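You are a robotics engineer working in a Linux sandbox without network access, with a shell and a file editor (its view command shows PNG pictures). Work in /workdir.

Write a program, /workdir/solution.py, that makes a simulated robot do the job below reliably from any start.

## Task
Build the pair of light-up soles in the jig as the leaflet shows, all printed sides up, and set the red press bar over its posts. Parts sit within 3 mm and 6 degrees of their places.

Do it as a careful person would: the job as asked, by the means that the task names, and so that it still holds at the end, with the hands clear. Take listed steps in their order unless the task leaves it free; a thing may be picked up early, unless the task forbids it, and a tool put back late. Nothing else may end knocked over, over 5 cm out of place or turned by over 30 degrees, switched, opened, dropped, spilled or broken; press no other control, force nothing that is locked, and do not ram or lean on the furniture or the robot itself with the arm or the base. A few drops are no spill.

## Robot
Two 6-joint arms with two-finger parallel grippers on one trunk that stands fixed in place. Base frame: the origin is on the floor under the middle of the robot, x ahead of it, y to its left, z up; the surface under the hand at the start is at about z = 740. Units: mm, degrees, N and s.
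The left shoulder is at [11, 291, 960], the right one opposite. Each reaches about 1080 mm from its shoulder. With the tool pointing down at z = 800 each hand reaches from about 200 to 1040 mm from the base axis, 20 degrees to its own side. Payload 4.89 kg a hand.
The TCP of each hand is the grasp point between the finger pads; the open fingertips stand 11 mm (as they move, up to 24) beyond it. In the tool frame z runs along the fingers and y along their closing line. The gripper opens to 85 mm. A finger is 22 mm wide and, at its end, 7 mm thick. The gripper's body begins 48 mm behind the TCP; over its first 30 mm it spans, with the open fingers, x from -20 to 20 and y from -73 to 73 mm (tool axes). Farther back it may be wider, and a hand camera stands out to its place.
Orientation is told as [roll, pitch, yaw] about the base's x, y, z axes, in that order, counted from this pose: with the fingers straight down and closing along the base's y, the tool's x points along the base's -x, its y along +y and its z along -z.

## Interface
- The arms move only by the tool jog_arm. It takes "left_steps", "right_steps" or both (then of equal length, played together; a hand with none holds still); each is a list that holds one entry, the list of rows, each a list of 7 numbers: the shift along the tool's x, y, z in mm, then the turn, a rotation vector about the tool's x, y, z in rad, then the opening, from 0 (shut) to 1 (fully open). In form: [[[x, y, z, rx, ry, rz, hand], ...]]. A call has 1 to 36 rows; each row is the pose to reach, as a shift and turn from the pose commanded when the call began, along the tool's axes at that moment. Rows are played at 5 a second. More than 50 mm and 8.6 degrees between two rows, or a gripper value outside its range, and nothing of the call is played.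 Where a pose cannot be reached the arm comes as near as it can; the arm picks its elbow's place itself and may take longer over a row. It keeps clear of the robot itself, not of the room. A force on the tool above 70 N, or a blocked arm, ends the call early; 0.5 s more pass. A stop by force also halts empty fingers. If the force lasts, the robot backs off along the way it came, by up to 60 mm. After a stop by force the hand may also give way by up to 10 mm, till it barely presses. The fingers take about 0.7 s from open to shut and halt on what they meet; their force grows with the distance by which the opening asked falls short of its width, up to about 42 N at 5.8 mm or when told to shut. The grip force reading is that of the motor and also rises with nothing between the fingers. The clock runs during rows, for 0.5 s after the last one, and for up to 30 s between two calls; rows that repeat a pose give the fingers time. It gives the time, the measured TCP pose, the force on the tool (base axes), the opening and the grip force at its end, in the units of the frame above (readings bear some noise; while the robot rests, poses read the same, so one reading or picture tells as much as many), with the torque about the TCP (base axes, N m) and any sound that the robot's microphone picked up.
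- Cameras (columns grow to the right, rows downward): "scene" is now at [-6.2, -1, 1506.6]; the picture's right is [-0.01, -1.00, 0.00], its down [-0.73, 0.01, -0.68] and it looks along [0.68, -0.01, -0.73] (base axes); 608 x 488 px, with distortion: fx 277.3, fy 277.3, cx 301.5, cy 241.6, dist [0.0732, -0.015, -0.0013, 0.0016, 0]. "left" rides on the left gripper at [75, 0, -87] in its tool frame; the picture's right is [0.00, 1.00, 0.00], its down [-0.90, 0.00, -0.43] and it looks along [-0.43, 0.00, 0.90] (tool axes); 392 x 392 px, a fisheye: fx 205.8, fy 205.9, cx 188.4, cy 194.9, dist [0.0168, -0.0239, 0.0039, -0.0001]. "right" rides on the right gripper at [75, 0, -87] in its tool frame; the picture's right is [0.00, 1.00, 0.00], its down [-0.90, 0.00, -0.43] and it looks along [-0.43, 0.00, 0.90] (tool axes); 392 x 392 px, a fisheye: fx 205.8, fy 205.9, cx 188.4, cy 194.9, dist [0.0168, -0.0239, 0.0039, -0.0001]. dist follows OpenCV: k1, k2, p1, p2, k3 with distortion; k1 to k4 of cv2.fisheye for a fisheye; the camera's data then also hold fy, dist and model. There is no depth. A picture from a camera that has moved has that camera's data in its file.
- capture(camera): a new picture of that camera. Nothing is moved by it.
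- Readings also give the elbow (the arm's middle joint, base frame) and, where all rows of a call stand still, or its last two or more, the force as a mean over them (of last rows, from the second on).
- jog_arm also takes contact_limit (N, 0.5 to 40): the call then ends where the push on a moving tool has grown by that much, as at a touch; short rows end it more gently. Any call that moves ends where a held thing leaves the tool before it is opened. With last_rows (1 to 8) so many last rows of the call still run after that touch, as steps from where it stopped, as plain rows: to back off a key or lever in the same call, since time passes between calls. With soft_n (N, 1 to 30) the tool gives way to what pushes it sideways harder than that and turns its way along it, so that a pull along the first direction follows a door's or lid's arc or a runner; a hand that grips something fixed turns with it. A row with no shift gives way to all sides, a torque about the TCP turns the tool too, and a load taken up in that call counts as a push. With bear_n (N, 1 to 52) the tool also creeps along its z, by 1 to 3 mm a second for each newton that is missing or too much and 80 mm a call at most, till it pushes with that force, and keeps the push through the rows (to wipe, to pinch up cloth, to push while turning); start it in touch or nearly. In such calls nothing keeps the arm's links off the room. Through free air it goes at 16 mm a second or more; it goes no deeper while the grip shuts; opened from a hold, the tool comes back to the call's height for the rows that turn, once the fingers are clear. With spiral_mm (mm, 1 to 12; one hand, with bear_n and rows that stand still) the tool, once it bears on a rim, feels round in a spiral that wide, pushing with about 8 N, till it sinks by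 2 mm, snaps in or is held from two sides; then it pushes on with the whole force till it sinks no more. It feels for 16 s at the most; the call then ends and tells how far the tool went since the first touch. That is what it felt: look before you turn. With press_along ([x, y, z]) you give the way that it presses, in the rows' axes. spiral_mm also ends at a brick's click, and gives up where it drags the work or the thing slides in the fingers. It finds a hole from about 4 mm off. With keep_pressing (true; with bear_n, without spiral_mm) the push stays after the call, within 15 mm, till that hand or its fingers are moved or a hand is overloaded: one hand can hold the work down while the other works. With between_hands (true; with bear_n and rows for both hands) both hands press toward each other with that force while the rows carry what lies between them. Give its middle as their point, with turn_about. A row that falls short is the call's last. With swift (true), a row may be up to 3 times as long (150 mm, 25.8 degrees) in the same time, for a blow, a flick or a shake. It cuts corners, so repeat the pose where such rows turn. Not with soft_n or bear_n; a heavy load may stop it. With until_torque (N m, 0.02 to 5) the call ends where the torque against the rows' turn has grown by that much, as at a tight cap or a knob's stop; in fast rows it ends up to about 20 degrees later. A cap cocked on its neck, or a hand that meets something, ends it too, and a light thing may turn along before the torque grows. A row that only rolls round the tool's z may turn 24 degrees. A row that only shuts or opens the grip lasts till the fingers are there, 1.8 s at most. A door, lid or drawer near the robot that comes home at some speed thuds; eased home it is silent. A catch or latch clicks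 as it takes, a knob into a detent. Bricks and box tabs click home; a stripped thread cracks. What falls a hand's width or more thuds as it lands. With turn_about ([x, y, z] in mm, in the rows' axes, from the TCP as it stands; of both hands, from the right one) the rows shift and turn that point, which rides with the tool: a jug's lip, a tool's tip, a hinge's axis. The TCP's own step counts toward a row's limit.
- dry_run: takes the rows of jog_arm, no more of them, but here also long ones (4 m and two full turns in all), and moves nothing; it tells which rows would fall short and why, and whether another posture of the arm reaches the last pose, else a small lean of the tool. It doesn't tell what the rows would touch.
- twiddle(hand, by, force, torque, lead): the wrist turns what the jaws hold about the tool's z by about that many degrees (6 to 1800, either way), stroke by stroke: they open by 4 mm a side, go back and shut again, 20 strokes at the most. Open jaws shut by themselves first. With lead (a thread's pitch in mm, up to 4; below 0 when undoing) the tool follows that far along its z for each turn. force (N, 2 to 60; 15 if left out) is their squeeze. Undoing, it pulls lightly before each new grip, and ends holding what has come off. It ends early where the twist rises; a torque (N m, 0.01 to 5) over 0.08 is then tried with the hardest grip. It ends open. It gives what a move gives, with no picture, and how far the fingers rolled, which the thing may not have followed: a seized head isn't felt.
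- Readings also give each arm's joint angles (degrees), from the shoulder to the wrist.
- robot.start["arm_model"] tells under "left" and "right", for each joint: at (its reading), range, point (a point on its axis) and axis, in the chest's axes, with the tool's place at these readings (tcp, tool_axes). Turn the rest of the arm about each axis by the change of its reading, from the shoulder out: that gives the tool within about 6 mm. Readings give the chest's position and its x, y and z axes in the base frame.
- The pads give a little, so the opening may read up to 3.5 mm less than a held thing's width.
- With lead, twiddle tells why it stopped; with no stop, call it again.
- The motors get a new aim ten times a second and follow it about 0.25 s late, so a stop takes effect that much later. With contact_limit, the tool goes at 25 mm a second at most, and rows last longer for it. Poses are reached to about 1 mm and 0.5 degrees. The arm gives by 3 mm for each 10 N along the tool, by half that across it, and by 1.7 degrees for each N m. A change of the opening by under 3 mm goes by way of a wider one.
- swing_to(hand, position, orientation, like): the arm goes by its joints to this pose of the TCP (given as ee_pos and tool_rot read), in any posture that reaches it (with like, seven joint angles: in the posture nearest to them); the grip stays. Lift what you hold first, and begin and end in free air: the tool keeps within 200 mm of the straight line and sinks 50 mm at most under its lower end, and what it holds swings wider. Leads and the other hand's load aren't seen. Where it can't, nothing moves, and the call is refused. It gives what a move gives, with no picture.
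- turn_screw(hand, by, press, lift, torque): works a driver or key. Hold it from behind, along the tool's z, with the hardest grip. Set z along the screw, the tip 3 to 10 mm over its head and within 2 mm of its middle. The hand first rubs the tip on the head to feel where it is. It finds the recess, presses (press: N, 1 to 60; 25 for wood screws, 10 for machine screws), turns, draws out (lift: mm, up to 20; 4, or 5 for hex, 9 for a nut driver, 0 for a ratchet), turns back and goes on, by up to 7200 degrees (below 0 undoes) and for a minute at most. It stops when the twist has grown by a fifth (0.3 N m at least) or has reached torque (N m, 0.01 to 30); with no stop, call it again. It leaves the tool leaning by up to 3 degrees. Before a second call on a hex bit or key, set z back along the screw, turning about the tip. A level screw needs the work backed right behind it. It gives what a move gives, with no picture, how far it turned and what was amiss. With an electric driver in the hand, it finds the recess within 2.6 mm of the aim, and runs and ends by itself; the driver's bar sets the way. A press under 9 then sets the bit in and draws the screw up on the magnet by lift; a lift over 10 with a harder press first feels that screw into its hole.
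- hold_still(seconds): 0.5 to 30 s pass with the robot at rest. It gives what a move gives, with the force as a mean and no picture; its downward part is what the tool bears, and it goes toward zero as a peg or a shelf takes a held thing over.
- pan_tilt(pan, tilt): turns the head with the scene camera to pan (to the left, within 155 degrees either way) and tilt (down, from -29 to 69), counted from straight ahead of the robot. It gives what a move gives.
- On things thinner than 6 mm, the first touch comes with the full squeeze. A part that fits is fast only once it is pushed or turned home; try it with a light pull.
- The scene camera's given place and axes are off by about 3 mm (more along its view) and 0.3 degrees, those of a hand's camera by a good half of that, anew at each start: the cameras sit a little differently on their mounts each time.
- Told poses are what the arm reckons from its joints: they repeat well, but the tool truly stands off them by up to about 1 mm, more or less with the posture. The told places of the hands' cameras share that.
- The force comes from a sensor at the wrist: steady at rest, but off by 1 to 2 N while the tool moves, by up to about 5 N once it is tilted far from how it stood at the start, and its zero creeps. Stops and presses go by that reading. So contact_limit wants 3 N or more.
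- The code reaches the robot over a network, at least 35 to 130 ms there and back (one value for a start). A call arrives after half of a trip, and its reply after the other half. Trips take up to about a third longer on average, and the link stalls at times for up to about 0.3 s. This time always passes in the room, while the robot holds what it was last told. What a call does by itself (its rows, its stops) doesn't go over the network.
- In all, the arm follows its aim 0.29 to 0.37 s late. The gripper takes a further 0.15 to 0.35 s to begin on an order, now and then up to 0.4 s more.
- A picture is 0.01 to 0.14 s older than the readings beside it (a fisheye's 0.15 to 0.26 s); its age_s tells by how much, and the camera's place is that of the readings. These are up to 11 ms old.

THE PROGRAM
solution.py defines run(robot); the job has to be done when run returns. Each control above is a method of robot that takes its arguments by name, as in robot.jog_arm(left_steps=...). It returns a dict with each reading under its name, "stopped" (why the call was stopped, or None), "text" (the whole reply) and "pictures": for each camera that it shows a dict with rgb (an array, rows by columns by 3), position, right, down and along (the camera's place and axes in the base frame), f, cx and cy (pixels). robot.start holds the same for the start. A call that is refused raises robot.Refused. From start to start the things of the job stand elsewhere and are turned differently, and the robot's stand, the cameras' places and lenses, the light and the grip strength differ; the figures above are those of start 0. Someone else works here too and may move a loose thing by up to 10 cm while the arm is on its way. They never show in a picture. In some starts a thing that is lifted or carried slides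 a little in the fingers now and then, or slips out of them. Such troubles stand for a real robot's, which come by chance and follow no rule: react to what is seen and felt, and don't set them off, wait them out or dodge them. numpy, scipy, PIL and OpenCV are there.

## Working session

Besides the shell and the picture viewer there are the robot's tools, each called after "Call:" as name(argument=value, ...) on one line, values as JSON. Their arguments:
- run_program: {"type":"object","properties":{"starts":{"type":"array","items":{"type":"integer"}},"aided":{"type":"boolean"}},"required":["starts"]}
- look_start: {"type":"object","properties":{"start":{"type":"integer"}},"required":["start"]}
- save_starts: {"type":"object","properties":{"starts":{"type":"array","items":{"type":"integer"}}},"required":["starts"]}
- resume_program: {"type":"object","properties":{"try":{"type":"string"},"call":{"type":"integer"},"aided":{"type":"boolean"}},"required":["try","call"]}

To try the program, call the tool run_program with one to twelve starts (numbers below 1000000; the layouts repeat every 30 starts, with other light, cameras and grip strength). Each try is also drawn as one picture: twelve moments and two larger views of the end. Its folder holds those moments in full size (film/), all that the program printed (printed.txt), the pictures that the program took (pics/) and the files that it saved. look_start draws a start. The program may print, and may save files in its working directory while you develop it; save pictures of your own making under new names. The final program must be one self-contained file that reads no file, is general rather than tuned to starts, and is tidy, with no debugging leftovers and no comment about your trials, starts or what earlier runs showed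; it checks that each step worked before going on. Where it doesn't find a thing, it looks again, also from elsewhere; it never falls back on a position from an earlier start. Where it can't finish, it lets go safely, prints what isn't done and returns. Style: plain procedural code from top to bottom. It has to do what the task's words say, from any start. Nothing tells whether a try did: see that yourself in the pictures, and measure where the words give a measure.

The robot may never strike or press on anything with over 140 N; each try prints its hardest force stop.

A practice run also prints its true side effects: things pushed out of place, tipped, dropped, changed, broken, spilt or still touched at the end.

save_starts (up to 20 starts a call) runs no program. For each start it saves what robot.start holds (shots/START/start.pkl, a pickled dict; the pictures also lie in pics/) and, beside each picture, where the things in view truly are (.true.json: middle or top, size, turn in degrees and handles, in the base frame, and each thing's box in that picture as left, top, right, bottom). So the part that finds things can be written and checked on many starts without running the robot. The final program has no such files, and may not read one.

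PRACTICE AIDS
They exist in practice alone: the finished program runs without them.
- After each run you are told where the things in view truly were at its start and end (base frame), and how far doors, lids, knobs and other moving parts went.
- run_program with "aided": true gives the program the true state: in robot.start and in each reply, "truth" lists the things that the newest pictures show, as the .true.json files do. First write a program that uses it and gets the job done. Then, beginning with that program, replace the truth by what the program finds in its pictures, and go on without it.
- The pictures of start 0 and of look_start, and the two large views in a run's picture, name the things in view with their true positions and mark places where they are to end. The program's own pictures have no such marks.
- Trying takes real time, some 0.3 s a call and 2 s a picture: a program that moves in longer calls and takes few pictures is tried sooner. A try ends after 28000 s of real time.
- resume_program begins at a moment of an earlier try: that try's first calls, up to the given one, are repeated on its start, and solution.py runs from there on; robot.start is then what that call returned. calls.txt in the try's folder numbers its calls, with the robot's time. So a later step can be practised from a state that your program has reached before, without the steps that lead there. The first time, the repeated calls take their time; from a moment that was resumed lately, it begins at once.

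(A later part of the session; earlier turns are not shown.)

View /workdir/v/hidden.png

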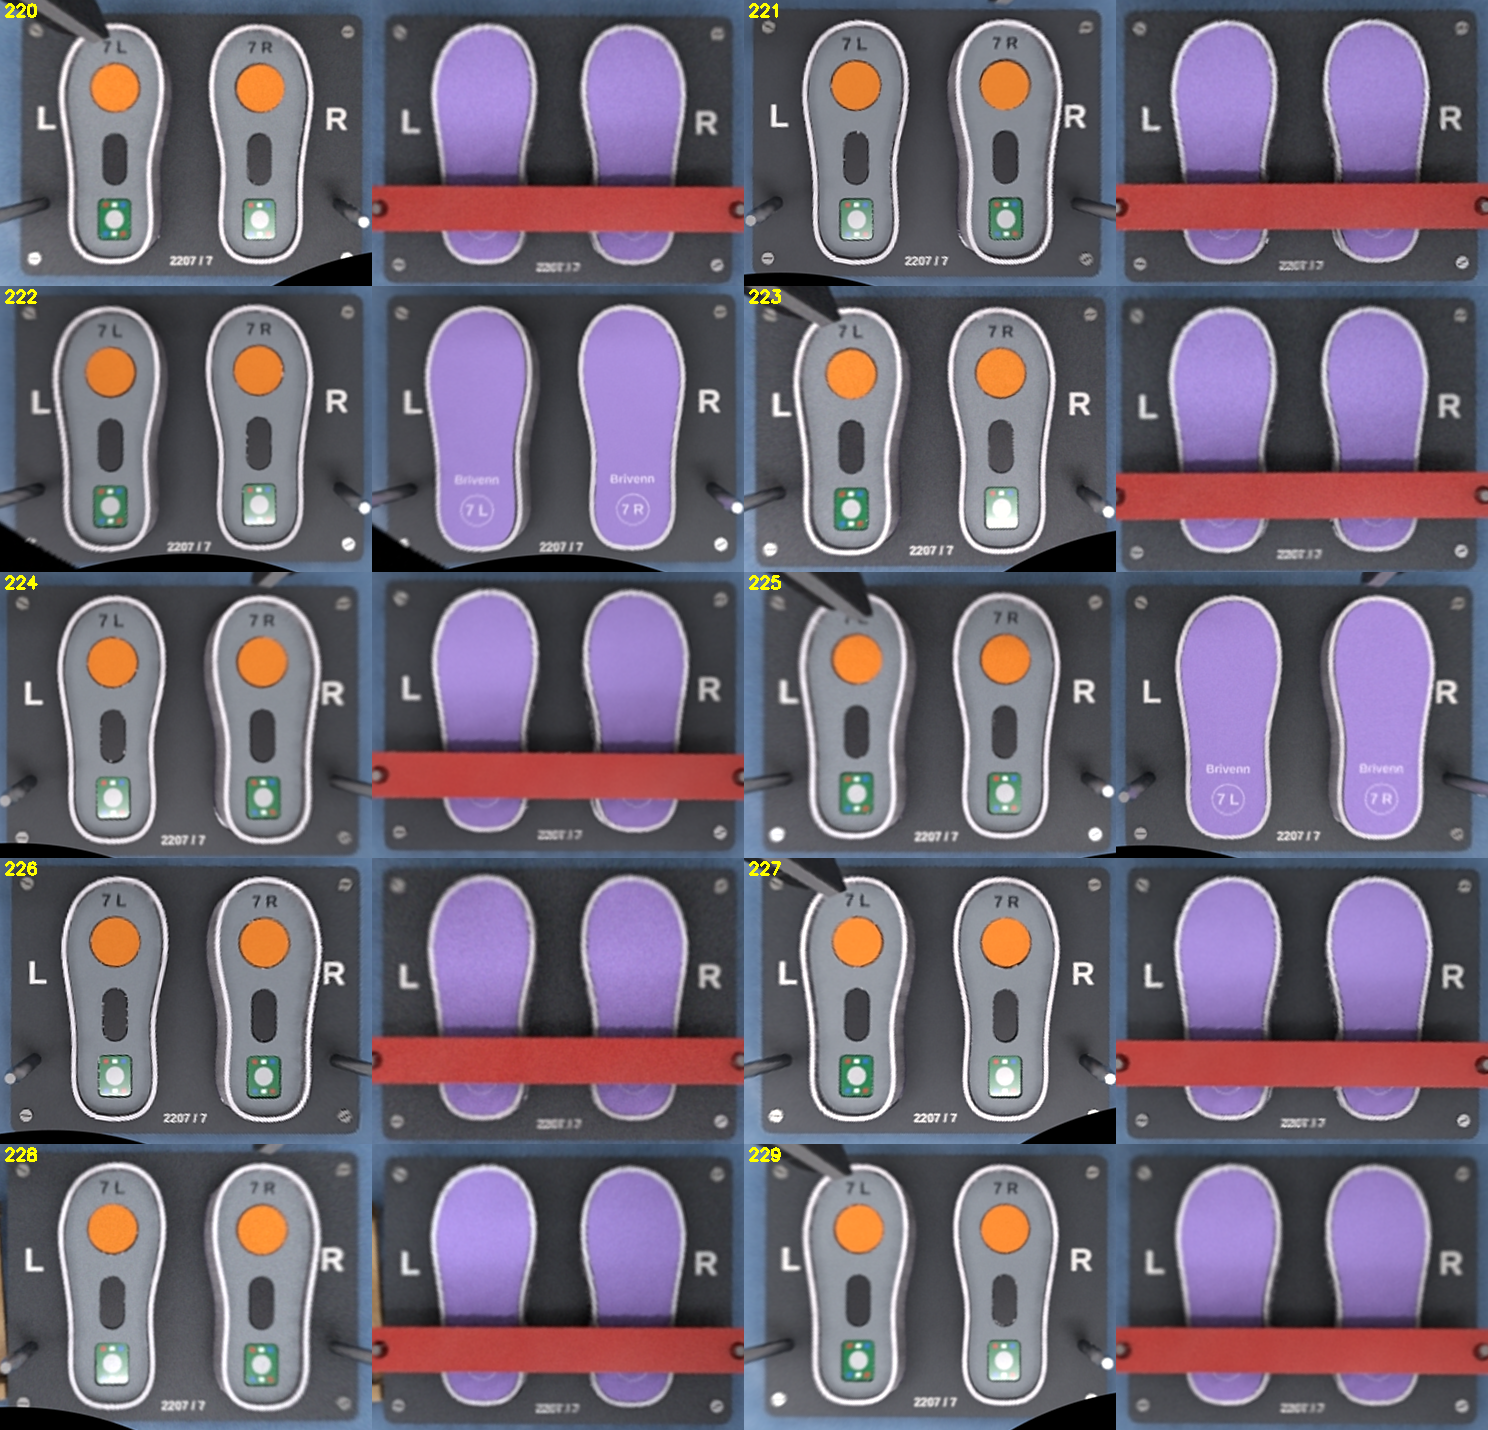

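Call:
run_program(starts=[230,231,232,233,234,235,236,237,238,239], aided=false)

```text
start 230: the program ran to its end; ended at 640 s after 355 calls; force stops 0; side effects: none; picture: runs/039_start230/film.png
truly, at the start (base frame, mm): left outsole middle [707.0, -53.0, 749.0], turned -96.0 degrees; light module middle [843.0, 163.0, 746.0], turned -16.0 degrees; arch support middle [973.0, -153.0, 746.0], turned -140.0 degrees; toe cushion middle [847.0, 28.0, 746.0], turned -65.0 degrees; left midsole middle [644.0, 503.0, 759.0], turned -62.0 degrees; left insole middle [678.0, -284.0, 758.0], turned -79.0 degrees; right outsole middle [643.0, 332.0, 749.0], turned -73.0 degrees; light module middle [823.0, 613.0, 746.0], turned -33.0 degrees; arch support middle [836.0, -189.0, 746.0], turned 139.0 degrees; toe cushion middle [806.0, -246.0, 746.0], turned -61.0 degrees; right midsole middle [658.0, -194.0, 759.0], turned -76.0 degrees; right insole middle [598.0, 584.0, 758.0], turned -59.0 degrees; press bar middle [916.0, -327.0, 752.0], turned 93.0 degrees; wooden rest middle [665.0, -240.0, 748.0], turned -77.0 degrees
truly, at the end (base frame, mm): left outsole middle [715.0, 202.0, 757.0], turned -89.0 degrees; left insole middle [715.0, 202.0, 766.0], turned -89.0 degrees; right outsole middle [716.0, 97.0, 757.0], turned -90.0 degrees; right insole middle [716.0, 98.0, 766.0], turned -90.0 degrees; press bar middle [671.0, 149.0, 780.0], turned -90.0 degrees; wooden rest middle [618.0, 542.0, 748.0], turned -61.0 degrees
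Both soles are built and the press bar is on.

start 231: the program ran to its end; ended at 748 s after 421 calls; force stops 0; side effects: none; picture: runs/039_start231/film.png
truly, at the start (base frame, mm): left outsole middle [584.0, -56.0, 749.0], turned -82.0 degrees; light module middle [720.0, 308.0, 746.0], turned -35.0 degrees; arch support middle [819.0, 3.0, 746.0], turned -49.0 degrees; toe cushion middle [903.0, -129.0, 746.0], turned -136.0 degrees; left midsole middle [739.0, 448.0, 759.0], turned -98.0 degrees; left insole middle [669.0, -265.0, 758.0], turned -88.0 degrees; right outsole middle [856.0, 290.0, 749.0], turned -165.0 degrees; light module middle [738.0, 635.0, 746.0], turned 3.0 degrees; arch support middle [803.0, -235.0, 746.0], turned -140.0 degrees; toe cushion middle [811.0, -153.0, 746.0], turned 63.0 degrees; right midsole middle [663.0, -172.0, 759.0], turned -85.0 degrees; right insole middle [750.0, 540.0, 758.0], turned -95.0 degrees; press bar middle [702.0, -401.0, 752.0], turned 151.0 degrees; wooden rest middle [663.0, -219.0, 748.0], turned -86.0 degrees
truly, at the end (base frame, mm): left outsole middle [716.0, 203.0, 757.0], turned -90.0 degrees; left insole middle [716.0, 202.0, 766.0], turned -90.0 degrees; right outsole middle [715.0, 97.0, 757.0], turned -90.0 degrees; right insole middle [715.0, 98.0, 766.0], turned -90.0 degrees; press bar middle [670.0, 150.0, 780.0], turned -90.0 degrees; wooden rest middle [742.0, 494.0, 748.0], turned -97.0 degrees
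Both soles are built and the press bar is on.

start 232: the program ran to its end; ended at 641 s after 367 calls; force stops 0; side effects: none; picture: runs/039_start232/film.png
truly, at the start (base frame, mm): left outsole middle [421.0, -28.0, 749.0], turned -64.0 degrees; light module middle [729.0, 194.0, 746.0], turned -157.0 degrees; arch support middle [752.0, -147.0, 746.0], turned 37.0 degrees; toe cushion middle [745.0, 84.0, 746.0], turned 165.0 degrees; left midsole middle [698.0, 383.0, 759.0], turned -66.0 degrees; left insole middle [570.0, -354.0, 758.0], turned -88.0 degrees; right outsole middle [572.0, 244.0, 749.0], turned -97.0 degrees; light module middle [774.0, 264.0, 746.0], turned 112.0 degrees; arch support middle [680.0, -155.0, 746.0], turned -46.0 degrees; toe cushion middle [790.0, -332.0, 746.0], turned 76.0 degrees; right midsole middle [564.0, -262.0, 759.0], turned -85.0 degrees; right insole middle [658.0, 467.0, 758.0], turned -63.0 degrees; press bar middle [478.0, -484.0, 752.0], turned 28.0 degrees; wooden rest middle [564.0, -308.0, 748.0], turned -87.0 degrees
truly, at the end (base frame, mm): left outsole middle [615.0, 103.0, 757.0], turned -90.0 degrees; left insole middle [615.0, 103.0, 766.0], turned -90.0 degrees; right outsole middle [615.0, -3.0, 757.0], turned -90.0 degrees; right insole middle [615.0, -3.0, 766.0], turned -90.0 degrees; press bar middle [570.0, 50.0, 780.0], turned 90.0 degrees; wooden rest middle [675.0, 424.0, 748.0], turned -64.0 degrees; wooden rest middle [564.0, -308.0, 748.0], turned -87.0 degrees
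Both soles are built and the press bar is on.

start 233: the program ran to its end; ended at 598 s after 337 calls; force stops 0; side effects: none; picture: runs/039_start233/film.png
truly, at the start (base frame, mm): left outsole middle [560.0, 19.0, 749.0], turned 93.0 degrees; light module middle [744.0, 152.0, 746.0], turned 4.0 degrees; arch support middle [784.0, 79.0, 746.0], turned -77.0 degrees; toe cushion middle [745.0, 12.0, 746.0], turned 84.0 degrees; left midsole middle [491.0, 501.0, 759.0], turned -89.0 degrees; left insole middle [551.0, -195.0, 758.0], turned -91.0 degrees; right outsole middle [549.0, 364.0, 749.0], turned -85.0 degrees; light module middle [723.0, 379.0, 746.0], turned -157.0 degrees; arch support middle [719.0, -185.0, 746.0], turned -67.0 degrees; toe cushion middle [726.0, -87.0, 746.0], turned 57.0 degrees; right midsole middle [550.0, -103.0, 759.0], turned -88.0 degrees; right insole middle [488.0, 594.0, 758.0], turned -86.0 degrees; press bar middle [753.0, -319.0, 752.0], turned -168.0 degrees; wooden rest middle [486.0, 547.0, 748.0], turned -88.0 degrees; wooden rest middle [547.0, -149.0, 748.0], turned -89.0 degrees; leaflet middle [959.0, 235.0, 873.0], turned -92.0 degrees
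truly, at the end (base frame, mm): left outsole middle [616.0, 252.0, 757.0], turned -90.0 degrees; left insole middle [615.0, 252.0, 766.0], turned -90.0 degrees; right outsole middle [616.0, 147.0, 757.0], turned -90.0 degrees; right insole middle [615.0, 147.0, 766.0], turned -90.0 degrees; press bar middle [570.0, 200.0, 780.0], turned -90.0 degrees; wooden rest middle [487.0, 547.0, 748.0], turned -88.0 degrees; green last middle [620.0, -870.0, 773.0], turned -102.0 degrees
Both soles are built and the press bar is on.

start 234: the program ran to its end; ended at 708 s after 390 calls; force stops 0; side effects: none; picture: runs/039_start234/film.png
truly, at the start (base frame, mm): left outsole middle [649.0, 5.0, 749.0], turned -91.0 degrees; light module middle [888.0, 402.0, 746.0], turned 80.0 degrees; arch support middle [861.0, -18.0, 746.0], turned 62.0 degrees; toe cushion middle [889.0, 38.0, 746.0], turned -147.0 degrees; left midsole middle [658.0, 510.0, 759.0], turned -109.0 degrees; left insole middle [694.0, -202.0, 758.0], turned -91.0 degrees; right outsole middle [761.0, 374.0, 749.0], turned 100.0 degrees; light module middle [889.0, 544.0, 746.0], turned 80.0 degrees; arch support middle [1000.0, -54.0, 746.0], turned 22.0 degrees; toe cushion middle [898.0, 214.0, 746.0], turned 3.0 degrees; right midsole middle [694.0, -109.0, 759.0], turned -88.0 degrees; right insole middle [686.0, 598.0, 758.0], turned -106.0 degrees; press bar middle [846.0, -328.0, 752.0], turned 157.0 degrees; wooden rest middle [691.0, -156.0, 748.0], turned -90.0 degrees
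truly, at the end (base frame, mm): left outsole middle [716.0, 253.0, 757.0], turned -90.0 degrees; left insole middle [716.0, 253.0, 766.0], turned -90.0 degrees; right outsole middle [716.0, 147.0, 757.0], turned -90.0 degrees; right insole middle [715.0, 147.0, 766.0], turned -89.0 degrees; press bar middle [671.0, 199.0, 780.0], turned -90.0 degrees; wooden rest middle [669.0, 555.0, 748.0], turned -107.0 degrees
Both soles are built and the press bar is on.

start 235: the program ran to its end; ended at 666 s after 377 calls; force stops 0; side effects: none; picture: runs/039_start235/film.png
truly, at the start (base frame, mm): left outsole middle [602.0, -55.0, 749.0], turned -104.0 degrees; light module middle [887.0, 82.0, 746.0], turned 118.0 degrees; arch support middle [792.0, -132.0, 746.0], turned -26.0 degrees; toe cushion middle [922.0, -455.0, 746.0], turned 142.0 degrees; left midsole middle [771.0, 407.0, 759.0], turned -95.0 degrees; left insole middle [755.0, -302.0, 758.0], turned -92.0 degrees; right outsole middle [802.0, 282.0, 749.0], turned -73.0 degrees; light module middle [652.0, 450.0, 746.0], turned -97.0 degrees; arch support middle [1005.0, -174.0, 746.0], turned -172.0 degrees; toe cushion middle [971.0, -305.0, 746.0], turned 171.0 degrees; right midsole middle [755.0, -209.0, 759.0], turned -88.0 degrees; right insole middle [777.0, 500.0, 758.0], turned -92.0 degrees; press bar middle [802.0, -372.0, 752.0], turned 1.0 degrees; wooden rest middle [752.0, -255.0, 748.0], turned -90.0 degrees
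truly, at the end (base frame, mm): left outsole middle [766.0, 152.0, 757.0], turned -90.0 degrees; left insole middle [766.0, 152.0, 766.0], turned -90.0 degrees; right outsole middle [766.0, 47.0, 757.0], turned -90.0 degrees; right insole middle [766.0, 48.0, 766.0], turned -90.0 degrees; press bar middle [721.0, 100.0, 780.0], turned 90.0 degrees; wooden rest middle [771.0, 453.0, 748.0], turned -93.0 degrees
Both soles are built and the press bar is on.

start 236: the program ran to its end; ended at 595 s after 344 calls; force stops 0; side effects: none; picture: runs/039_start236/film.png
truly, at the start (base frame, mm): left outsole middle [471.0, 63.0, 749.0], turned -101.0 degrees; light module middle [826.0, 64.0, 746.0], turned -58.0 degrees; arch support middle [822.0, -26.0, 746.0], turned -34.0 degrees; toe cushion middle [637.0, -63.0, 746.0], turned -150.0 degrees; left midsole middle [762.0, 473.0, 759.0], turned -87.0 degrees; left insole middle [647.0, -257.0, 758.0], turned -95.0 degrees; right outsole middle [568.0, 346.0, 749.0], turned -118.0 degrees; light module middle [728.0, 325.0, 746.0], turned 116.0 degrees; arch support middle [961.0, -176.0, 746.0], turned -67.0 degrees; toe cushion middle [567.0, -414.0, 746.0], turned 24.0 degrees; right midsole middle [653.0, -164.0, 759.0], turned -92.0 degrees; right insole middle [755.0, 566.0, 758.0], turned -84.0 degrees; press bar middle [690.0, -342.0, 752.0], turned -2.0 degrees; wooden rest middle [647.0, -210.0, 748.0], turned -93.0 degrees; leaflet middle [1004.0, 141.0, 873.0], turned -87.0 degrees; wooden rest middle [756.0, 519.0, 748.0], turned -86.0 degrees
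truly, at the end (base frame, mm): left outsole middle [666.0, 203.0, 757.0], turned -90.0 degrees; left insole middle [665.0, 203.0, 766.0], turned -90.0 degrees; right outsole middle [665.0, 97.0, 757.0], turned -90.0 degrees; right midsole middle [666.0, 97.0, 760.0], turned -90.0 degrees; right insole middle [665.0, 98.0, 766.0], turned -90.0 degrees; press bar middle [620.0, 149.0, 780.0], turned 90.0 degrees; wooden rest middle [756.0, 519.0, 748.0], turned -86.0 degrees
Both soles are built and the press bar is on.

start 237: the program ran to its end; ended at 644 s after 365 calls; force stops 0; side effects: none; picture: runs/039_start237/film.png
truly, at the start (base frame, mm): left outsole middle [618.0, -129.0, 749.0], turned -87.0 degrees; light module middle [602.0, 600.0, 746.0], turned -161.0 degrees; arch support middle [696.0, -51.0, 746.0], turned -59.0 degrees; toe cushion middle [974.0, -229.0, 746.0], turned -163.0 degrees; left midsole middle [615.0, 395.0, 759.0], turned -93.0 degrees; left insole middle [603.0, -343.0, 758.0], turned -101.0 degrees; right outsole middle [837.0, 511.0, 749.0], turned -33.0 degrees; light module middle [529.0, 279.0, 746.0], turned -174.0 degrees; arch support middle [789.0, -87.0, 746.0], turned 155.0 degrees; toe cushion middle [802.0, -209.0, 746.0], turned 47.0 degrees; right midsole middle [618.0, -251.0, 759.0], turned -98.0 degrees; right insole middle [617.0, 488.0, 758.0], turned -90.0 degrees; press bar middle [597.0, -456.0, 752.0], turned 16.0 degrees; wooden rest middle [607.0, -297.0, 748.0], turned -99.0 degrees; wooden rest middle [613.0, 442.0, 748.0], turned -91.0 degrees
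truly, at the end (base frame, mm): left outsole middle [616.0, 152.0, 757.0], turned -90.0 degrees; left insole middle [616.0, 152.0, 766.0], turned -91.0 degrees; right outsole middle [616.0, 47.0, 757.0], turned -90.0 degrees; right insole middle [615.0, 47.0, 766.0], turned -90.0 degrees; press bar middle [570.0, 100.0, 780.0], turned 90.0 degrees; wooden rest middle [613.0, 442.0, 748.0], turned -91.0 degrees; wooden rest middle [607.0, -297.0, 748.0], turned -99.0 degrees
Both soles are built and the press bar is on.

start 238: the program ran to its end; ended at 573 s after 333 calls; force stops 0; side effects: none; picture: runs/039_start238/film.png
truly, at the start (base frame, mm): left outsole middle [610.0, 48.0, 749.0], turned -90.0 degrees; light module middle [816.0, 633.0, 746.0], turned 39.0 degrees; arch support middle [791.0, 48.0, 746.0], turned -63.0 degrees; toe cushion middle [826.0, 175.0, 746.0], turned -52.0 degrees; left midsole middle [601.0, 579.0, 759.0], turned -111.0 degrees; left insole middle [655.0, -141.0, 758.0], turned -90.0 degrees; right outsole middle [655.0, 425.0, 749.0], turned -79.0 degrees; light module middle [786.0, 337.0, 746.0], turned 107.0 degrees; arch support middle [774.0, -17.0, 746.0], turned 123.0 degrees; toe cushion middle [883.0, -75.0, 746.0], turned 62.0 degrees; right midsole middle [652.0, -48.0, 759.0], turned -87.0 degrees; right insole middle [631.0, 667.0, 758.0], turned -108.0 degrees; press bar middle [742.0, -287.0, 752.0], turned -156.0 degrees; wooden rest middle [651.0, -94.0, 748.0], turned -88.0 degrees; wooden rest middle [613.0, 624.0, 748.0], turned -109.0 degrees
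truly, at the end (base frame, mm): left outsole middle [665.0, 302.0, 757.0], turned -90.0 degrees; left insole middle [664.0, 302.0, 766.0], turned -90.0 degrees; right outsole middle [665.0, 197.0, 757.0], turned -91.0 degrees; right insole middle [664.0, 197.0, 766.0], turned -91.0 degrees; press bar middle [620.0, 249.0, 780.0], turned -90.0 degrees; wooden rest middle [613.0, 624.0, 748.0], turned -109.0 degrees; green last middle [670.0, -821.0, 773.0], turned -102.0 degrees
Both soles are built and the press bar is on.

start 239: the program ran to its end; ended at 648 s after 378 calls; force stops 0; side effects: none; picture: runs/039_start239/film.png
truly, at the start (base frame, mm): left outsole middle [629.0, -41.0, 749.0], turned -89.0 degrees; light module middle [778.0, 321.0, 746.0], turned -32.0 degrees; arch support middle [877.0, 106.0, 746.0], turned -131.0 degrees; toe cushion middle [845.0, -79.0, 746.0], turned -112.0 degrees; left midsole middle [616.0, 494.0, 759.0], turned -77.0 degrees; left insole middle [575.0, -273.0, 758.0], turned -128.0 degrees; right outsole middle [520.0, 296.0, 749.0], turned 105.0 degrees; light module middle [870.0, 330.0, 746.0], turned -129.0 degrees; arch support middle [889.0, 159.0, 746.0], turned 120.0 degrees; toe cushion middle [831.0, -228.0, 746.0], turned 35.0 degrees; right midsole middle [630.0, -198.0, 759.0], turned -125.0 degrees; right insole middle [593.0, 584.0, 758.0], turned -74.0 degrees; press bar middle [796.0, -404.0, 752.0], turned 170.0 degrees; wooden rest middle [600.0, -233.0, 748.0], turned -126.0 degrees; wooden rest middle [602.0, 538.0, 748.0], turned -75.0 degrees
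truly, at the end (base frame, mm): left outsole middle [716.0, 203.0, 757.0], turned -90.0 degrees; left insole middle [715.0, 203.0, 766.0], turned -90.0 degrees; right outsole middle [715.0, 97.0, 757.0], turned -89.0 degrees; right insole middle [715.0, 97.0, 766.0], turned -90.0 degrees; press bar middle [670.0, 149.0, 780.0], turned -90.0 degrees; wooden rest middle [602.0, 538.0, 748.0], turned -75.0 degrees
Both soles are built and the press bar is on.
```

```bash
cd /workdir; for s in 230 231 232 233 234 235 236 237 238 239; do echo -n "$s hold_still: "; grep hold_still runs/039_start$s/calls.txt | tr '\n' ';'; echo; done; sed -i 's/abs(p\[0\] - jx) > 60/abs(p[0] - jx) > 110/' hidden.py; python3 hidden.py 039 716,150 715,150 615,50 616,200 716,200 766,100 665,150 616,100 665,250 715,150
```

```text
230 hold_still: 4 7.2 s hold_still;
231 hold_still: 4 7.1 s hold_still;45 82.2 s hold_still;132 238.1 s hold_still;205 366.9 s hold_still;286 518.1 s hold_still;
232 hold_still: 4 7.4 s hold_still;
233 hold_still: 4 6.8 s hold_still;
234 hold_still: 4 7.2 s hold_still;251 466.6 s hold_still;
235 hold_still: 4 6.9 s hold_still;
236 hold_still: 4 6.9 s hold_still;
237 hold_still: 4 7.5 s hold_still;
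238 hold_still: 4 7.1 s hold_still;173 301.2 s hold_still;
239 hold_still: 4 6.9 s hold_still;
```

View /workdir/v/hidden.png

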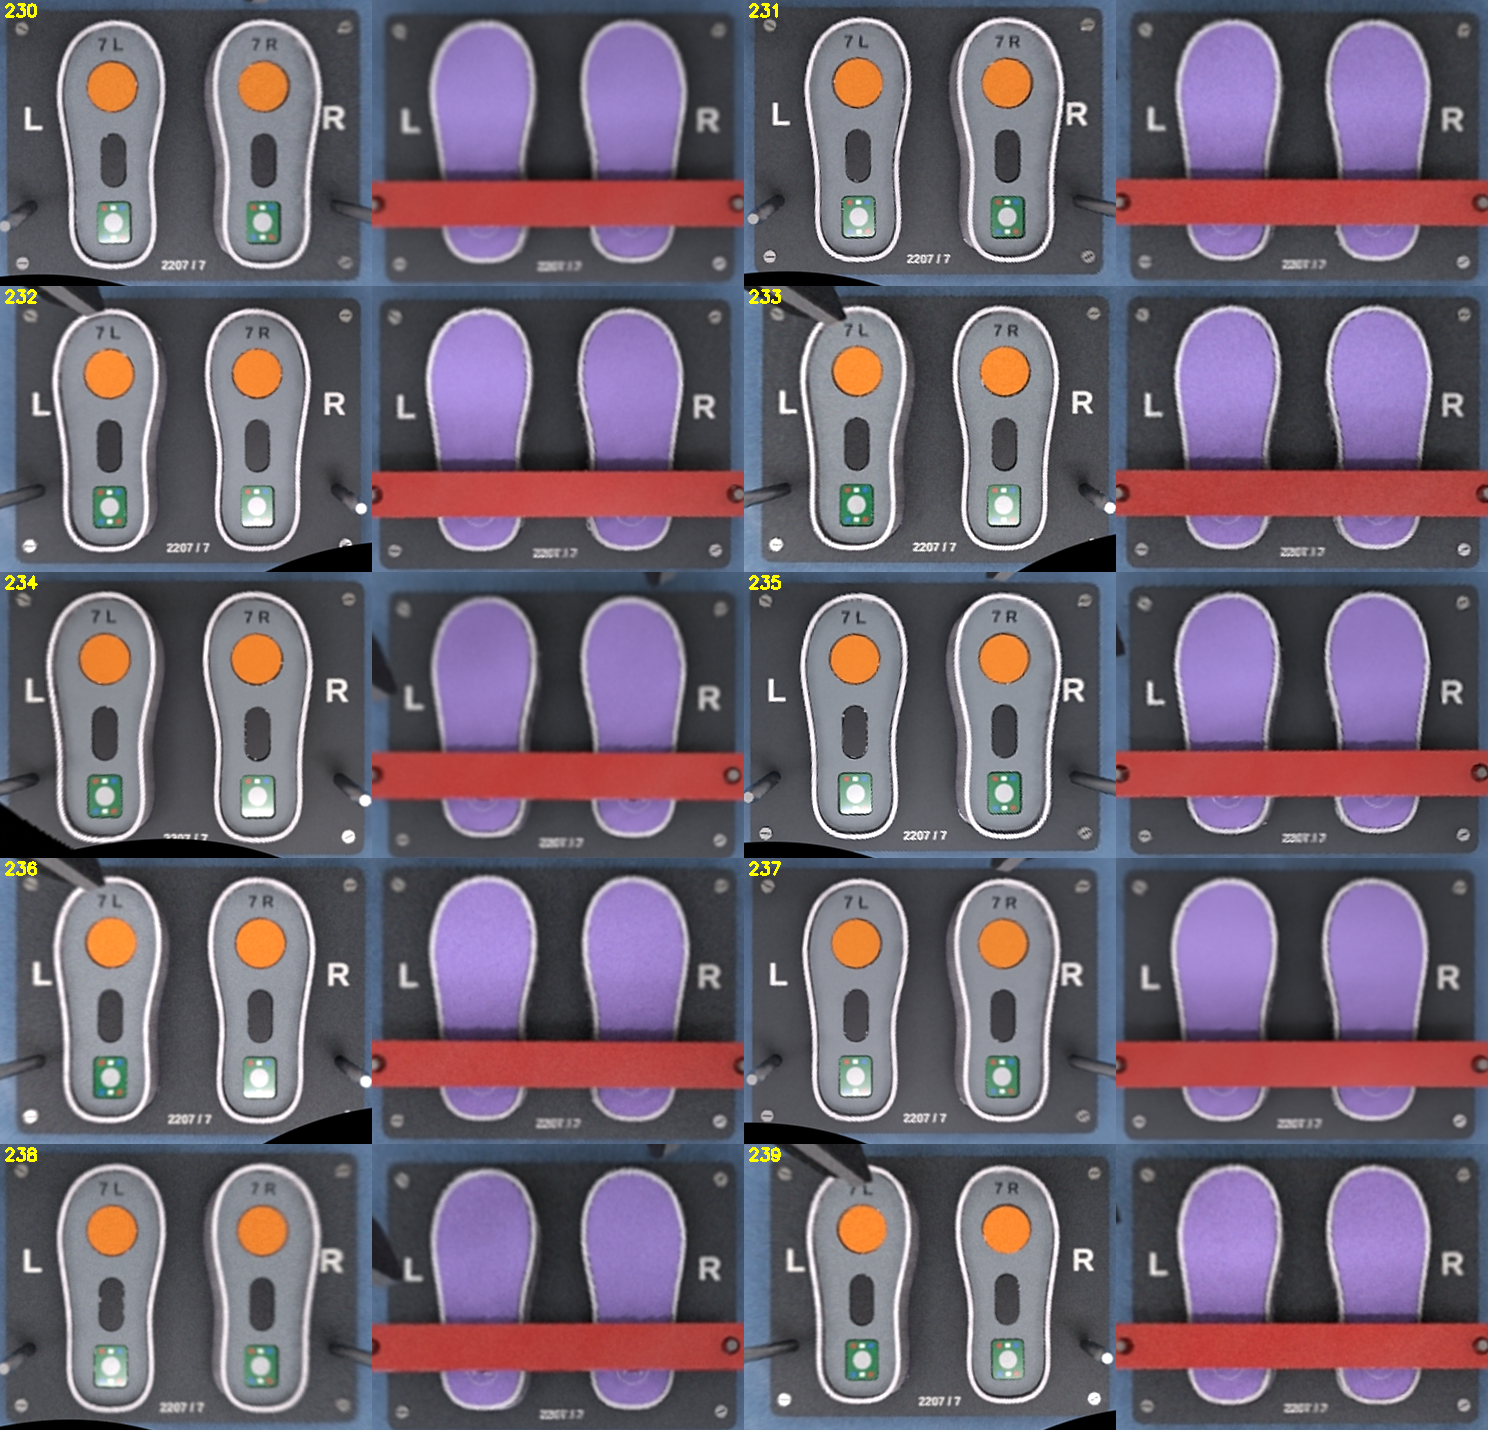

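Call:
run_program(starts=[240,241,242,243,244,245,246,247,248,249], aided=false)

```text
start 240: the program ran to its end; ended at 577 s after 333 calls; force stops 0; side effects: none; picture: runs/040_start240/film.png
truly, at the start (base frame, mm): left outsole middle [747.0, -147.0, 749.0], turned -100.0 degrees; light module middle [838.0, 73.0, 746.0], turned 161.0 degrees; arch support middle [765.0, -350.0, 746.0], turned -150.0 degrees; toe cushion middle [782.0, -6.0, 746.0], turned -85.0 degrees; left midsole middle [574.0, 403.0, 759.0], turned -109.0 degrees; left insole middle [639.0, -348.0, 758.0], turned -95.0 degrees; right outsole middle [767.0, 233.0, 749.0], turned -112.0 degrees; light module middle [769.0, 395.0, 746.0], turned -139.0 degrees; arch support middle [928.0, -232.0, 746.0], turned 124.0 degrees; toe cushion middle [942.0, -307.0, 746.0], turned -72.0 degrees; right midsole middle [644.0, -255.0, 759.0], turned -92.0 degrees; right insole middle [602.0, 492.0, 758.0], turned -106.0 degrees; press bar middle [699.0, -503.0, 752.0], turned -34.0 degrees; wooden rest middle [639.0, -301.0, 748.0], turned -93.0 degrees
truly, at the end (base frame, mm): left outsole middle [666.0, 103.0, 757.0], turned -90.0 degrees; left insole middle [665.0, 103.0, 766.0], turned -90.0 degrees; right outsole middle [666.0, -2.0, 757.0], turned -90.0 degrees; right insole middle [666.0, -2.0, 766.0], turned -90.0 degrees; press bar middle [620.0, 50.0, 780.0], turned 90.0 degrees; wooden rest middle [585.0, 448.0, 748.0], turned -108.0 degrees; wooden rest middle [639.0, -301.0, 748.0], turned -93.0 degrees
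Both soles are built and the press bar is on.

start 241: the program ran to its end; ended at 591 s after 345 calls; force stops 0; side effects: none; picture: runs/040_start241/film.png
truly, at the start (base frame, mm): left outsole middle [654.0, -45.0, 749.0], turned -74.0 degrees; light module middle [494.0, 234.0, 746.0], turned 177.0 degrees; arch support middle [732.0, -183.0, 746.0], turned 91.0 degrees; toe cushion middle [883.0, -123.0, 746.0], turned -37.0 degrees; left midsole middle [532.0, 480.0, 759.0], turned -99.0 degrees; left insole middle [593.0, -263.0, 758.0], turned -87.0 degrees; right outsole middle [705.0, 353.0, 749.0], turned -99.0 degrees; light module middle [692.0, 441.0, 746.0], turned 42.0 degrees; arch support middle [759.0, -236.0, 746.0], turned 75.0 degrees; toe cushion middle [936.0, -237.0, 746.0], turned -54.0 degrees; right midsole middle [585.0, -171.0, 759.0], turned -84.0 degrees; right insole middle [545.0, 572.0, 758.0], turned -96.0 degrees; press bar middle [684.0, -387.0, 752.0], turned -164.0 degrees; wooden rest middle [586.0, -217.0, 748.0], turned -85.0 degrees; leaflet middle [944.0, 207.0, 873.0], turned -88.0 degrees; wooden rest middle [536.0, 526.0, 748.0], turned -98.0 degrees
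truly, at the end (base frame, mm): left outsole middle [616.0, 202.0, 757.0], turned -90.0 degrees; left insole middle [615.0, 203.0, 766.0], turned -90.0 degrees; right outsole middle [616.0, 97.0, 757.0], turned -90.0 degrees; right insole middle [615.0, 97.0, 766.0], turned -90.0 degrees; press bar middle [570.0, 150.0, 780.0], turned -90.0 degrees; wooden rest middle [536.0, 527.0, 748.0], turned -98.0 degrees
Both soles are built and the press bar is on.

start 242: the program ran to its end; ended at 638 s after 362 calls; force stops 0; side effects: none; picture: runs/040_start242/film.png
truly, at the start (base frame, mm): left outsole middle [608.0, -69.0, 749.0], turned -96.0 degrees; light module middle [438.0, 491.0, 746.0], turned -94.0 degrees; arch support middle [796.0, -63.0, 746.0], turned 107.0 degrees; toe cushion middle [756.0, -162.0, 746.0], turned -14.0 degrees; left midsole middle [728.0, 308.0, 759.0], turned -81.0 degrees; left insole middle [611.0, -293.0, 758.0], turned -87.0 degrees; right outsole middle [417.0, 220.0, 749.0], turned -93.0 degrees; light module middle [730.0, 51.0, 746.0], turned 86.0 degrees; arch support middle [734.0, 135.0, 746.0], turned -62.0 degrees; toe cushion middle [802.0, -256.0, 746.0], turned -123.0 degrees; right midsole middle [605.0, -200.0, 759.0], turned -84.0 degrees; right insole middle [711.0, 399.0, 758.0], turned -78.0 degrees; press bar middle [564.0, -377.0, 752.0], turned -178.0 degrees; wooden rest middle [605.0, -247.0, 748.0], turned -86.0 degrees; wooden rest middle [717.0, 353.0, 748.0], turned -79.0 degrees
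truly, at the end (base frame, mm): left outsole middle [615.0, 153.0, 757.0], turned -90.0 degrees; left insole middle [615.0, 153.0, 766.0], turned -90.0 degrees; right outsole middle [616.0, 48.0, 757.0], turned -90.0 degrees; right insole middle [615.0, 48.0, 766.0], turned -90.0 degrees; press bar middle [570.0, 100.0, 780.0], turned -90.0 degrees; wooden rest middle [717.0, 353.0, 748.0], turned -79.0 degrees
Both soles are built and the press bar is on.

start 243: the program ran to its end; ended at 612 s after 346 calls; force stops 0; side effects: none; picture: runs/040_start243/film.png
truly, at the start (base frame, mm): left outsole middle [556.0, -99.0, 749.0], turned -90.0 degrees; light module middle [794.0, 212.0, 746.0], turned -88.0 degrees; arch support middle [735.0, 94.0, 746.0], turned 21.0 degrees; toe cushion middle [827.0, -303.0, 746.0], turned -17.0 degrees; left midsole middle [660.0, 454.0, 759.0], turned -60.0 degrees; left insole middle [549.0, -302.0, 758.0], turned -85.0 degrees; right outsole middle [585.0, 306.0, 749.0], turned 106.0 degrees; light module middle [726.0, 289.0, 746.0], turned -100.0 degrees; arch support middle [798.0, 106.0, 746.0], turned -1.0 degrees; toe cushion middle [520.0, -422.0, 746.0], turned 142.0 degrees; right midsole middle [538.0, -210.0, 759.0], turned -82.0 degrees; right insole middle [611.0, 533.0, 758.0], turned -57.0 degrees; press bar middle [759.0, -97.0, 752.0], turned 91.0 degrees; leaflet middle [943.0, 138.0, 873.0], turned -90.0 degrees; wooden rest middle [540.0, -256.0, 748.0], turned -83.0 degrees; wooden rest middle [633.0, 492.0, 748.0], turned -58.0 degrees
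truly, at the end (base frame, mm): left outsole middle [616.0, 153.0, 757.0], turned -91.0 degrees; left insole middle [615.0, 153.0, 766.0], turned -91.0 degrees; right outsole middle [616.0, 47.0, 757.0], turned -90.0 degrees; right insole middle [615.0, 48.0, 766.0], turned -90.0 degrees; press bar middle [571.0, 100.0, 780.0], turned 90.0 degrees; wooden rest middle [633.0, 492.0, 748.0], turned -58.0 degrees; wooden rest middle [540.0, -256.0, 748.0], turned -83.0 degrees
Both soles are built and the press bar is on.

start 244: the program ran to its end; ended at 553 s after 277 calls; force stops 0; side effects: none; picture: runs/040_start244/film.png
truly, at the start (base frame, mm): left outsole middle [660.0, 25.0, 749.0], turned 94.0 degrees; light module middle [851.0, 360.0, 746.0], turned 66.0 degrees; arch support middle [835.0, -14.0, 746.0], turned -147.0 degrees; toe cushion middle [926.0, -105.0, 746.0], turned 85.0 degrees; left midsole middle [633.0, 549.0, 759.0], turned -91.0 degrees; left insole middle [666.0, -192.0, 758.0], turned -72.0 degrees; right outsole middle [531.0, 394.0, 749.0], turned -114.0 degrees; light module middle [884.0, 562.0, 746.0], turned -18.0 degrees; arch support middle [878.0, 143.0, 746.0], turned -9.0 degrees; toe cushion middle [628.0, -381.0, 746.0], turned 4.0 degrees; right midsole middle [634.0, -104.0, 759.0], turned -69.0 degrees; right insole middle [632.0, 642.0, 758.0], turned -88.0 degrees; press bar middle [640.0, -297.0, 752.0], turned 1.0 degrees; wooden rest middle [647.0, -149.0, 748.0], turned -70.0 degrees; wooden rest middle [630.0, 596.0, 748.0], turned -89.0 degrees
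truly, at the end (base frame, mm): left outsole middle [716.0, 253.0, 757.0], turned -90.0 degrees; light module middle [662.0, 253.0, 758.0], turned 91.0 degrees; arch support middle [705.0, 148.0, 758.0], turned -90.0 degrees; toe cushion middle [811.0, -80.0, 746.0], turned 85.0 degrees; left midsole middle [633.0, 549.0, 759.0], turned -91.0 degrees; left insole middle [666.0, -192.0, 758.0], turned -72.0 degrees; right outsole middle [716.0, 147.0, 757.0], turned -90.0 degrees; light module middle [662.0, 148.0, 758.0], turned -90.0 degrees; arch support middle [705.0, 253.0, 758.0], turned 90.0 degrees; toe cushion middle [755.0, 148.0, 758.0], turned 18.0 degrees; right midsole middle [634.0, -104.0, 759.0], turned -69.0 degrees; right insole middle [632.0, 642.0, 758.0], turned -88.0 degrees; press bar middle [640.0, -297.0, 752.0], turned 1.0 degrees; wooden rest middle [630.0, 596.0, 748.0], turned -89.0 degrees
Not done: left toe cushion, left midsole, right midsole, left insole, right insole, press bar

start 245: the program ran to its end; ended at 763 s after 420 calls; force stops 0; side effects: none; picture: runs/040_start245/film.png
truly, at the start (base frame, mm): left outsole middle [645.0, -123.0, 749.0], turned -103.0 degrees; light module middle [919.0, 366.0, 746.0], turned 23.0 degrees; arch support middle [773.0, -221.0, 746.0], turned 108.0 degrees; toe cushion middle [846.0, -61.0, 746.0], turned 3.0 degrees; left midsole middle [617.0, 386.0, 759.0], turned -94.0 degrees; left insole middle [616.0, -352.0, 758.0], turned -81.0 degrees; right outsole middle [570.0, 252.0, 749.0], turned 95.0 degrees; light module middle [788.0, 316.0, 746.0], turned -11.0 degrees; arch support middle [783.0, -100.0, 746.0], turned 130.0 degrees; toe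 cushion middle [839.0, -330.0, 746.0], turned 111.0 degrees; right midsole middle [599.0, -260.0, 759.0], turned -78.0 degrees; right insole middle [621.0, 479.0, 758.0], turned -91.0 degrees; press bar middle [724.0, -513.0, 752.0], turned -26.0 degrees; wooden rest middle [605.0, -307.0, 748.0], turned -79.0 degrees
truly, at the end (base frame, mm): left outsole middle [716.0, 102.0, 757.0], turned -90.0 degrees; left insole middle [715.0, 102.0, 766.0], turned -90.0 degrees; right outsole middle [715.0, -3.0, 757.0], turned -91.0 degrees; right insole middle [715.0, -2.0, 766.0], turned -91.0 degrees; press bar middle [670.0, 50.0, 780.0], turned 90.0 degrees; wooden rest middle [616.0, 432.0, 748.0], turned -92.0 degrees; wooden rest middle [605.0, -307.0, 748.0], turned -79.0 degrees
Both soles are built and the press bar is on.

start 246: the program ran to its end; ended at 576 s after 331 calls; force stops 0; side effects: none; picture: runs/040_start246/film.png
truly, at the start (base frame, mm): left outsole middle [597.0, 18.0, 749.0], turned -98.0 degrees; light module middle [680.0, 371.0, 746.0], turned -115.0 degrees; arch support middle [738.0, 24.0, 746.0], turned -53.0 degrees; toe cushion middle [836.0, -72.0, 746.0], turned -176.0 degrees; left midsole middle [487.0, 501.0, 759.0], turned -80.0 degrees; left insole middle [569.0, -195.0, 758.0], turned -102.0 degrees; right outsole middle [462.0, 360.0, 749.0], turned 103.0 degrees; light module middle [643.0, 613.0, 746.0], turned 148.0 degrees; arch support middle [746.0, -202.0, 746.0], turned 124.0 degrees; toe cushion middle [824.0, -215.0, 746.0], turned 60.0 degrees; right midsole middle [586.0, -104.0, 759.0], turned -99.0 degrees; right insole middle [468.0, 592.0, 758.0], turned -77.0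 degrees; press bar middle [665.0, -344.0, 752.0], turned 28.0 degrees; wooden rest middle [574.0, -149.0, 748.0], turned -101.0 degrees; leaflet middle [949.0, 181.0, 873.0], turned -90.0 degrees
truly, at the end (base frame, mm): left outsole middle [616.0, 253.0, 757.0], turned -90.0 degrees; left insole middle [616.0, 253.0, 766.0], turned -90.0 degrees; right outsole middle [615.0, 147.0, 757.0], turned -90.0 degrees; right insole middle [615.0, 147.0, 766.0], turned -90.0 degrees; press bar middle [571.0, 200.0, 780.0], turned 90.0 degrees; wooden rest middle [474.0, 546.0, 748.0], turned -78.0 degrees; green last middle [620.0, -870.0, 773.0], turned -102.0 degrees
Both soles are built and the press bar is on.

start 247: the program ran to its end; ended at 656 s after 370 calls; force stops 0; side effects: none; picture: runs/040_start247/film.png
truly, at the start (base frame, mm): left outsole middle [613.0, -114.0, 749.0], turned -110.0 degrees; light module middle [925.0, 420.0, 746.0], turned 139.0 degrees; arch support middle [811.0, -36.0, 746.0], turned -49.0 degrees; toe cushion middle [870.0, -179.0, 746.0], turned -83.0 degrees; left midsole middle [680.0, 441.0, 759.0], turned -68.0 degrees; left insole middle [572.0, -337.0, 758.0], turned -84.0 degrees; right outsole middle [745.0, 274.0, 749.0], turned -93.0 degrees; light module middle [784.0, 116.0, 746.0], turned 28.0 degrees; arch support middle [834.0, -94.0, 746.0], turned -13.0 degrees; toe cushion middle [849.0, 132.0, 746.0], turned 11.0 degrees; right midsole middle [560.0, -244.0, 759.0], turned -81.0 degrees; right insole middle [643.0, 526.0, 758.0], turned -65.0 degrees; press bar middle [690.0, -438.0, 752.0], turned 178.0 degrees; wooden rest middle [563.0, -291.0, 748.0], turned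 -83.0 degrees; wooden rest middle [659.0, 482.0, 748.0], turned -66.0 degrees
truly, at the end (base frame, mm): left outsole middle [666.0, 153.0, 757.0], turned -90.0 degrees; light module middle [612.0, 153.0, 758.0], turned 90.0 degrees; arch support middle [655.0, 152.0, 758.0], turned -90.0 degrees; toe cushion middle [705.0, 152.0, 758.0], turned -83.0 degrees; left midsole middle [665.0, 153.0, 760.0], turned -90.0 degrees; left insole middle [665.0, 153.0, 766.0], turned -90.0 degrees; right outsole middle [666.0, 47.0, 757.0], turned -90.0 degrees; right insole middle [665.0, 47.0, 766.0], turned -90.0 degrees; press bar middle [621.0, 99.0, 780.0], turned -90.0 degrees; wooden rest middle [659.0, 482.0, 748.0], turned -66.0 degrees; wooden rest middle [563.0, -291.0, 748.0], turned -83.0 degrees
Both soles are built and the press bar is on.

start 248: the program ran to its end; ended at 593 s after 349 calls; force stops 0; side effects: none; picture: runs/040_start248/film.png
truly, at the start (base frame, mm): left outsole middle [550.0, -77.0, 749.0], turned -108.0 degrees; light module middle [735.0, 278.0, 746.0], turned 39.0 degrees; arch support middle [495.0, 62.0, 746.0], turned -150.0 degrees; toe cushion middle [719.0, -132.0, 746.0], turned -37.0 degrees; left midsole middle [560.0, 436.0, 759.0], turned -106.0 degrees; left insole middle [543.0, -292.0, 758.0], turned -85.0 degrees; right outsole middle [529.0, 268.0, 749.0], turned -82.0 degrees; light module middle [676.0, 264.0, 746.0], turned 161.0 degrees; arch support middle [782.0, -307.0, 746.0], turned 86.0 degrees; toe cushion middle [622.0, -455.0, 746.0], turned 125.0 degrees; right midsole middle [533.0, -200.0, 759.0], turned -82.0 degrees; right insole middle [583.0, 526.0,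 758.0], turned -103.0 degrees; press bar middle [640.0, -390.0, 752.0], turned 0.0 degrees; wooden rest middle [535.0, -246.0, 748.0], turned -84.0 degrees
truly, at the end (base frame, mm): left outsole middle [616.0, 153.0, 757.0], turned -90.0 degrees; left insole middle [615.0, 153.0, 766.0], turned -90.0 degrees; right outsole middle [615.0, 47.0, 757.0], turned -90.0 degrees; right midsole middle [615.0, 47.0, 760.0], turned -90.0 degrees; right insole middle [614.0, 47.0, 766.0], turned -91.0 degrees; press bar middle [570.0, 100.0, 780.0], turned 90.0 degrees; wooden rest middle [569.0, 481.0, 748.0], turned -104.0 degrees; wooden rest middle [535.0, -246.0, 748.0], turned -84.0 degrees
Both soles are built and the press bar is on.

start 249: the program ran to its end; ended at 621 s after 347 calls; force stops 0; side effects: none; picture: runs/040_start249/film.png
truly, at the start (base frame, mm): left outsole middle [551.0, -27.0, 749.0], turned -118.0 degrees; light module middle [873.0, 461.0, 746.0], turned -61.0 degrees; arch support middle [775.0, -175.0, 746.0], turned -41.0 degrees; toe cushion middle [953.0, -190.0, 746.0], turned 47.0 degrees; left midsole middle [683.0, 510.0, 759.0], turned -75.0 degrees; left insole middle [597.0, -268.0, 758.0], turned -108.0 degrees; right outsole middle [736.0, 364.0, 749.0], turned 108.0 degrees; light module middle [815.0, 247.0, 746.0], turned 99.0 degrees; arch support middle [876.0, -166.0, 746.0], turned 61.0 degrees; toe cushion middle [801.0, -234.0, 746.0], turned 163.0 degrees; right midsole middle [623.0, -179.0, 759.0], turned -105.0 degrees; right insole middle [657.0, 599.0, 758.0], turned -72.0 degrees; press bar middle [651.0, -385.0, 752.0], turned -14.0 degrees; wooden rest middle [607.0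, -223.0, 748.0], turned -106.0 degrees
truly, at the end (base frame, mm): left outsole middle [666.0, 202.0, 757.0], turned -90.0 degrees; left insole middle [665.0, 202.0, 766.0], turned -90.0 degrees; right outsole middle [666.0, 97.0, 757.0], turned -90.0 degrees; right insole middle [665.0, 97.0, 766.0], turned -89.0 degrees; press bar middle [620.0, 150.0, 780.0], turned 90.0 degrees; wooden rest middle [667.0, 554.0, 748.0], turned -73.0 degrees
Both soles are built and the press bar is on.
```

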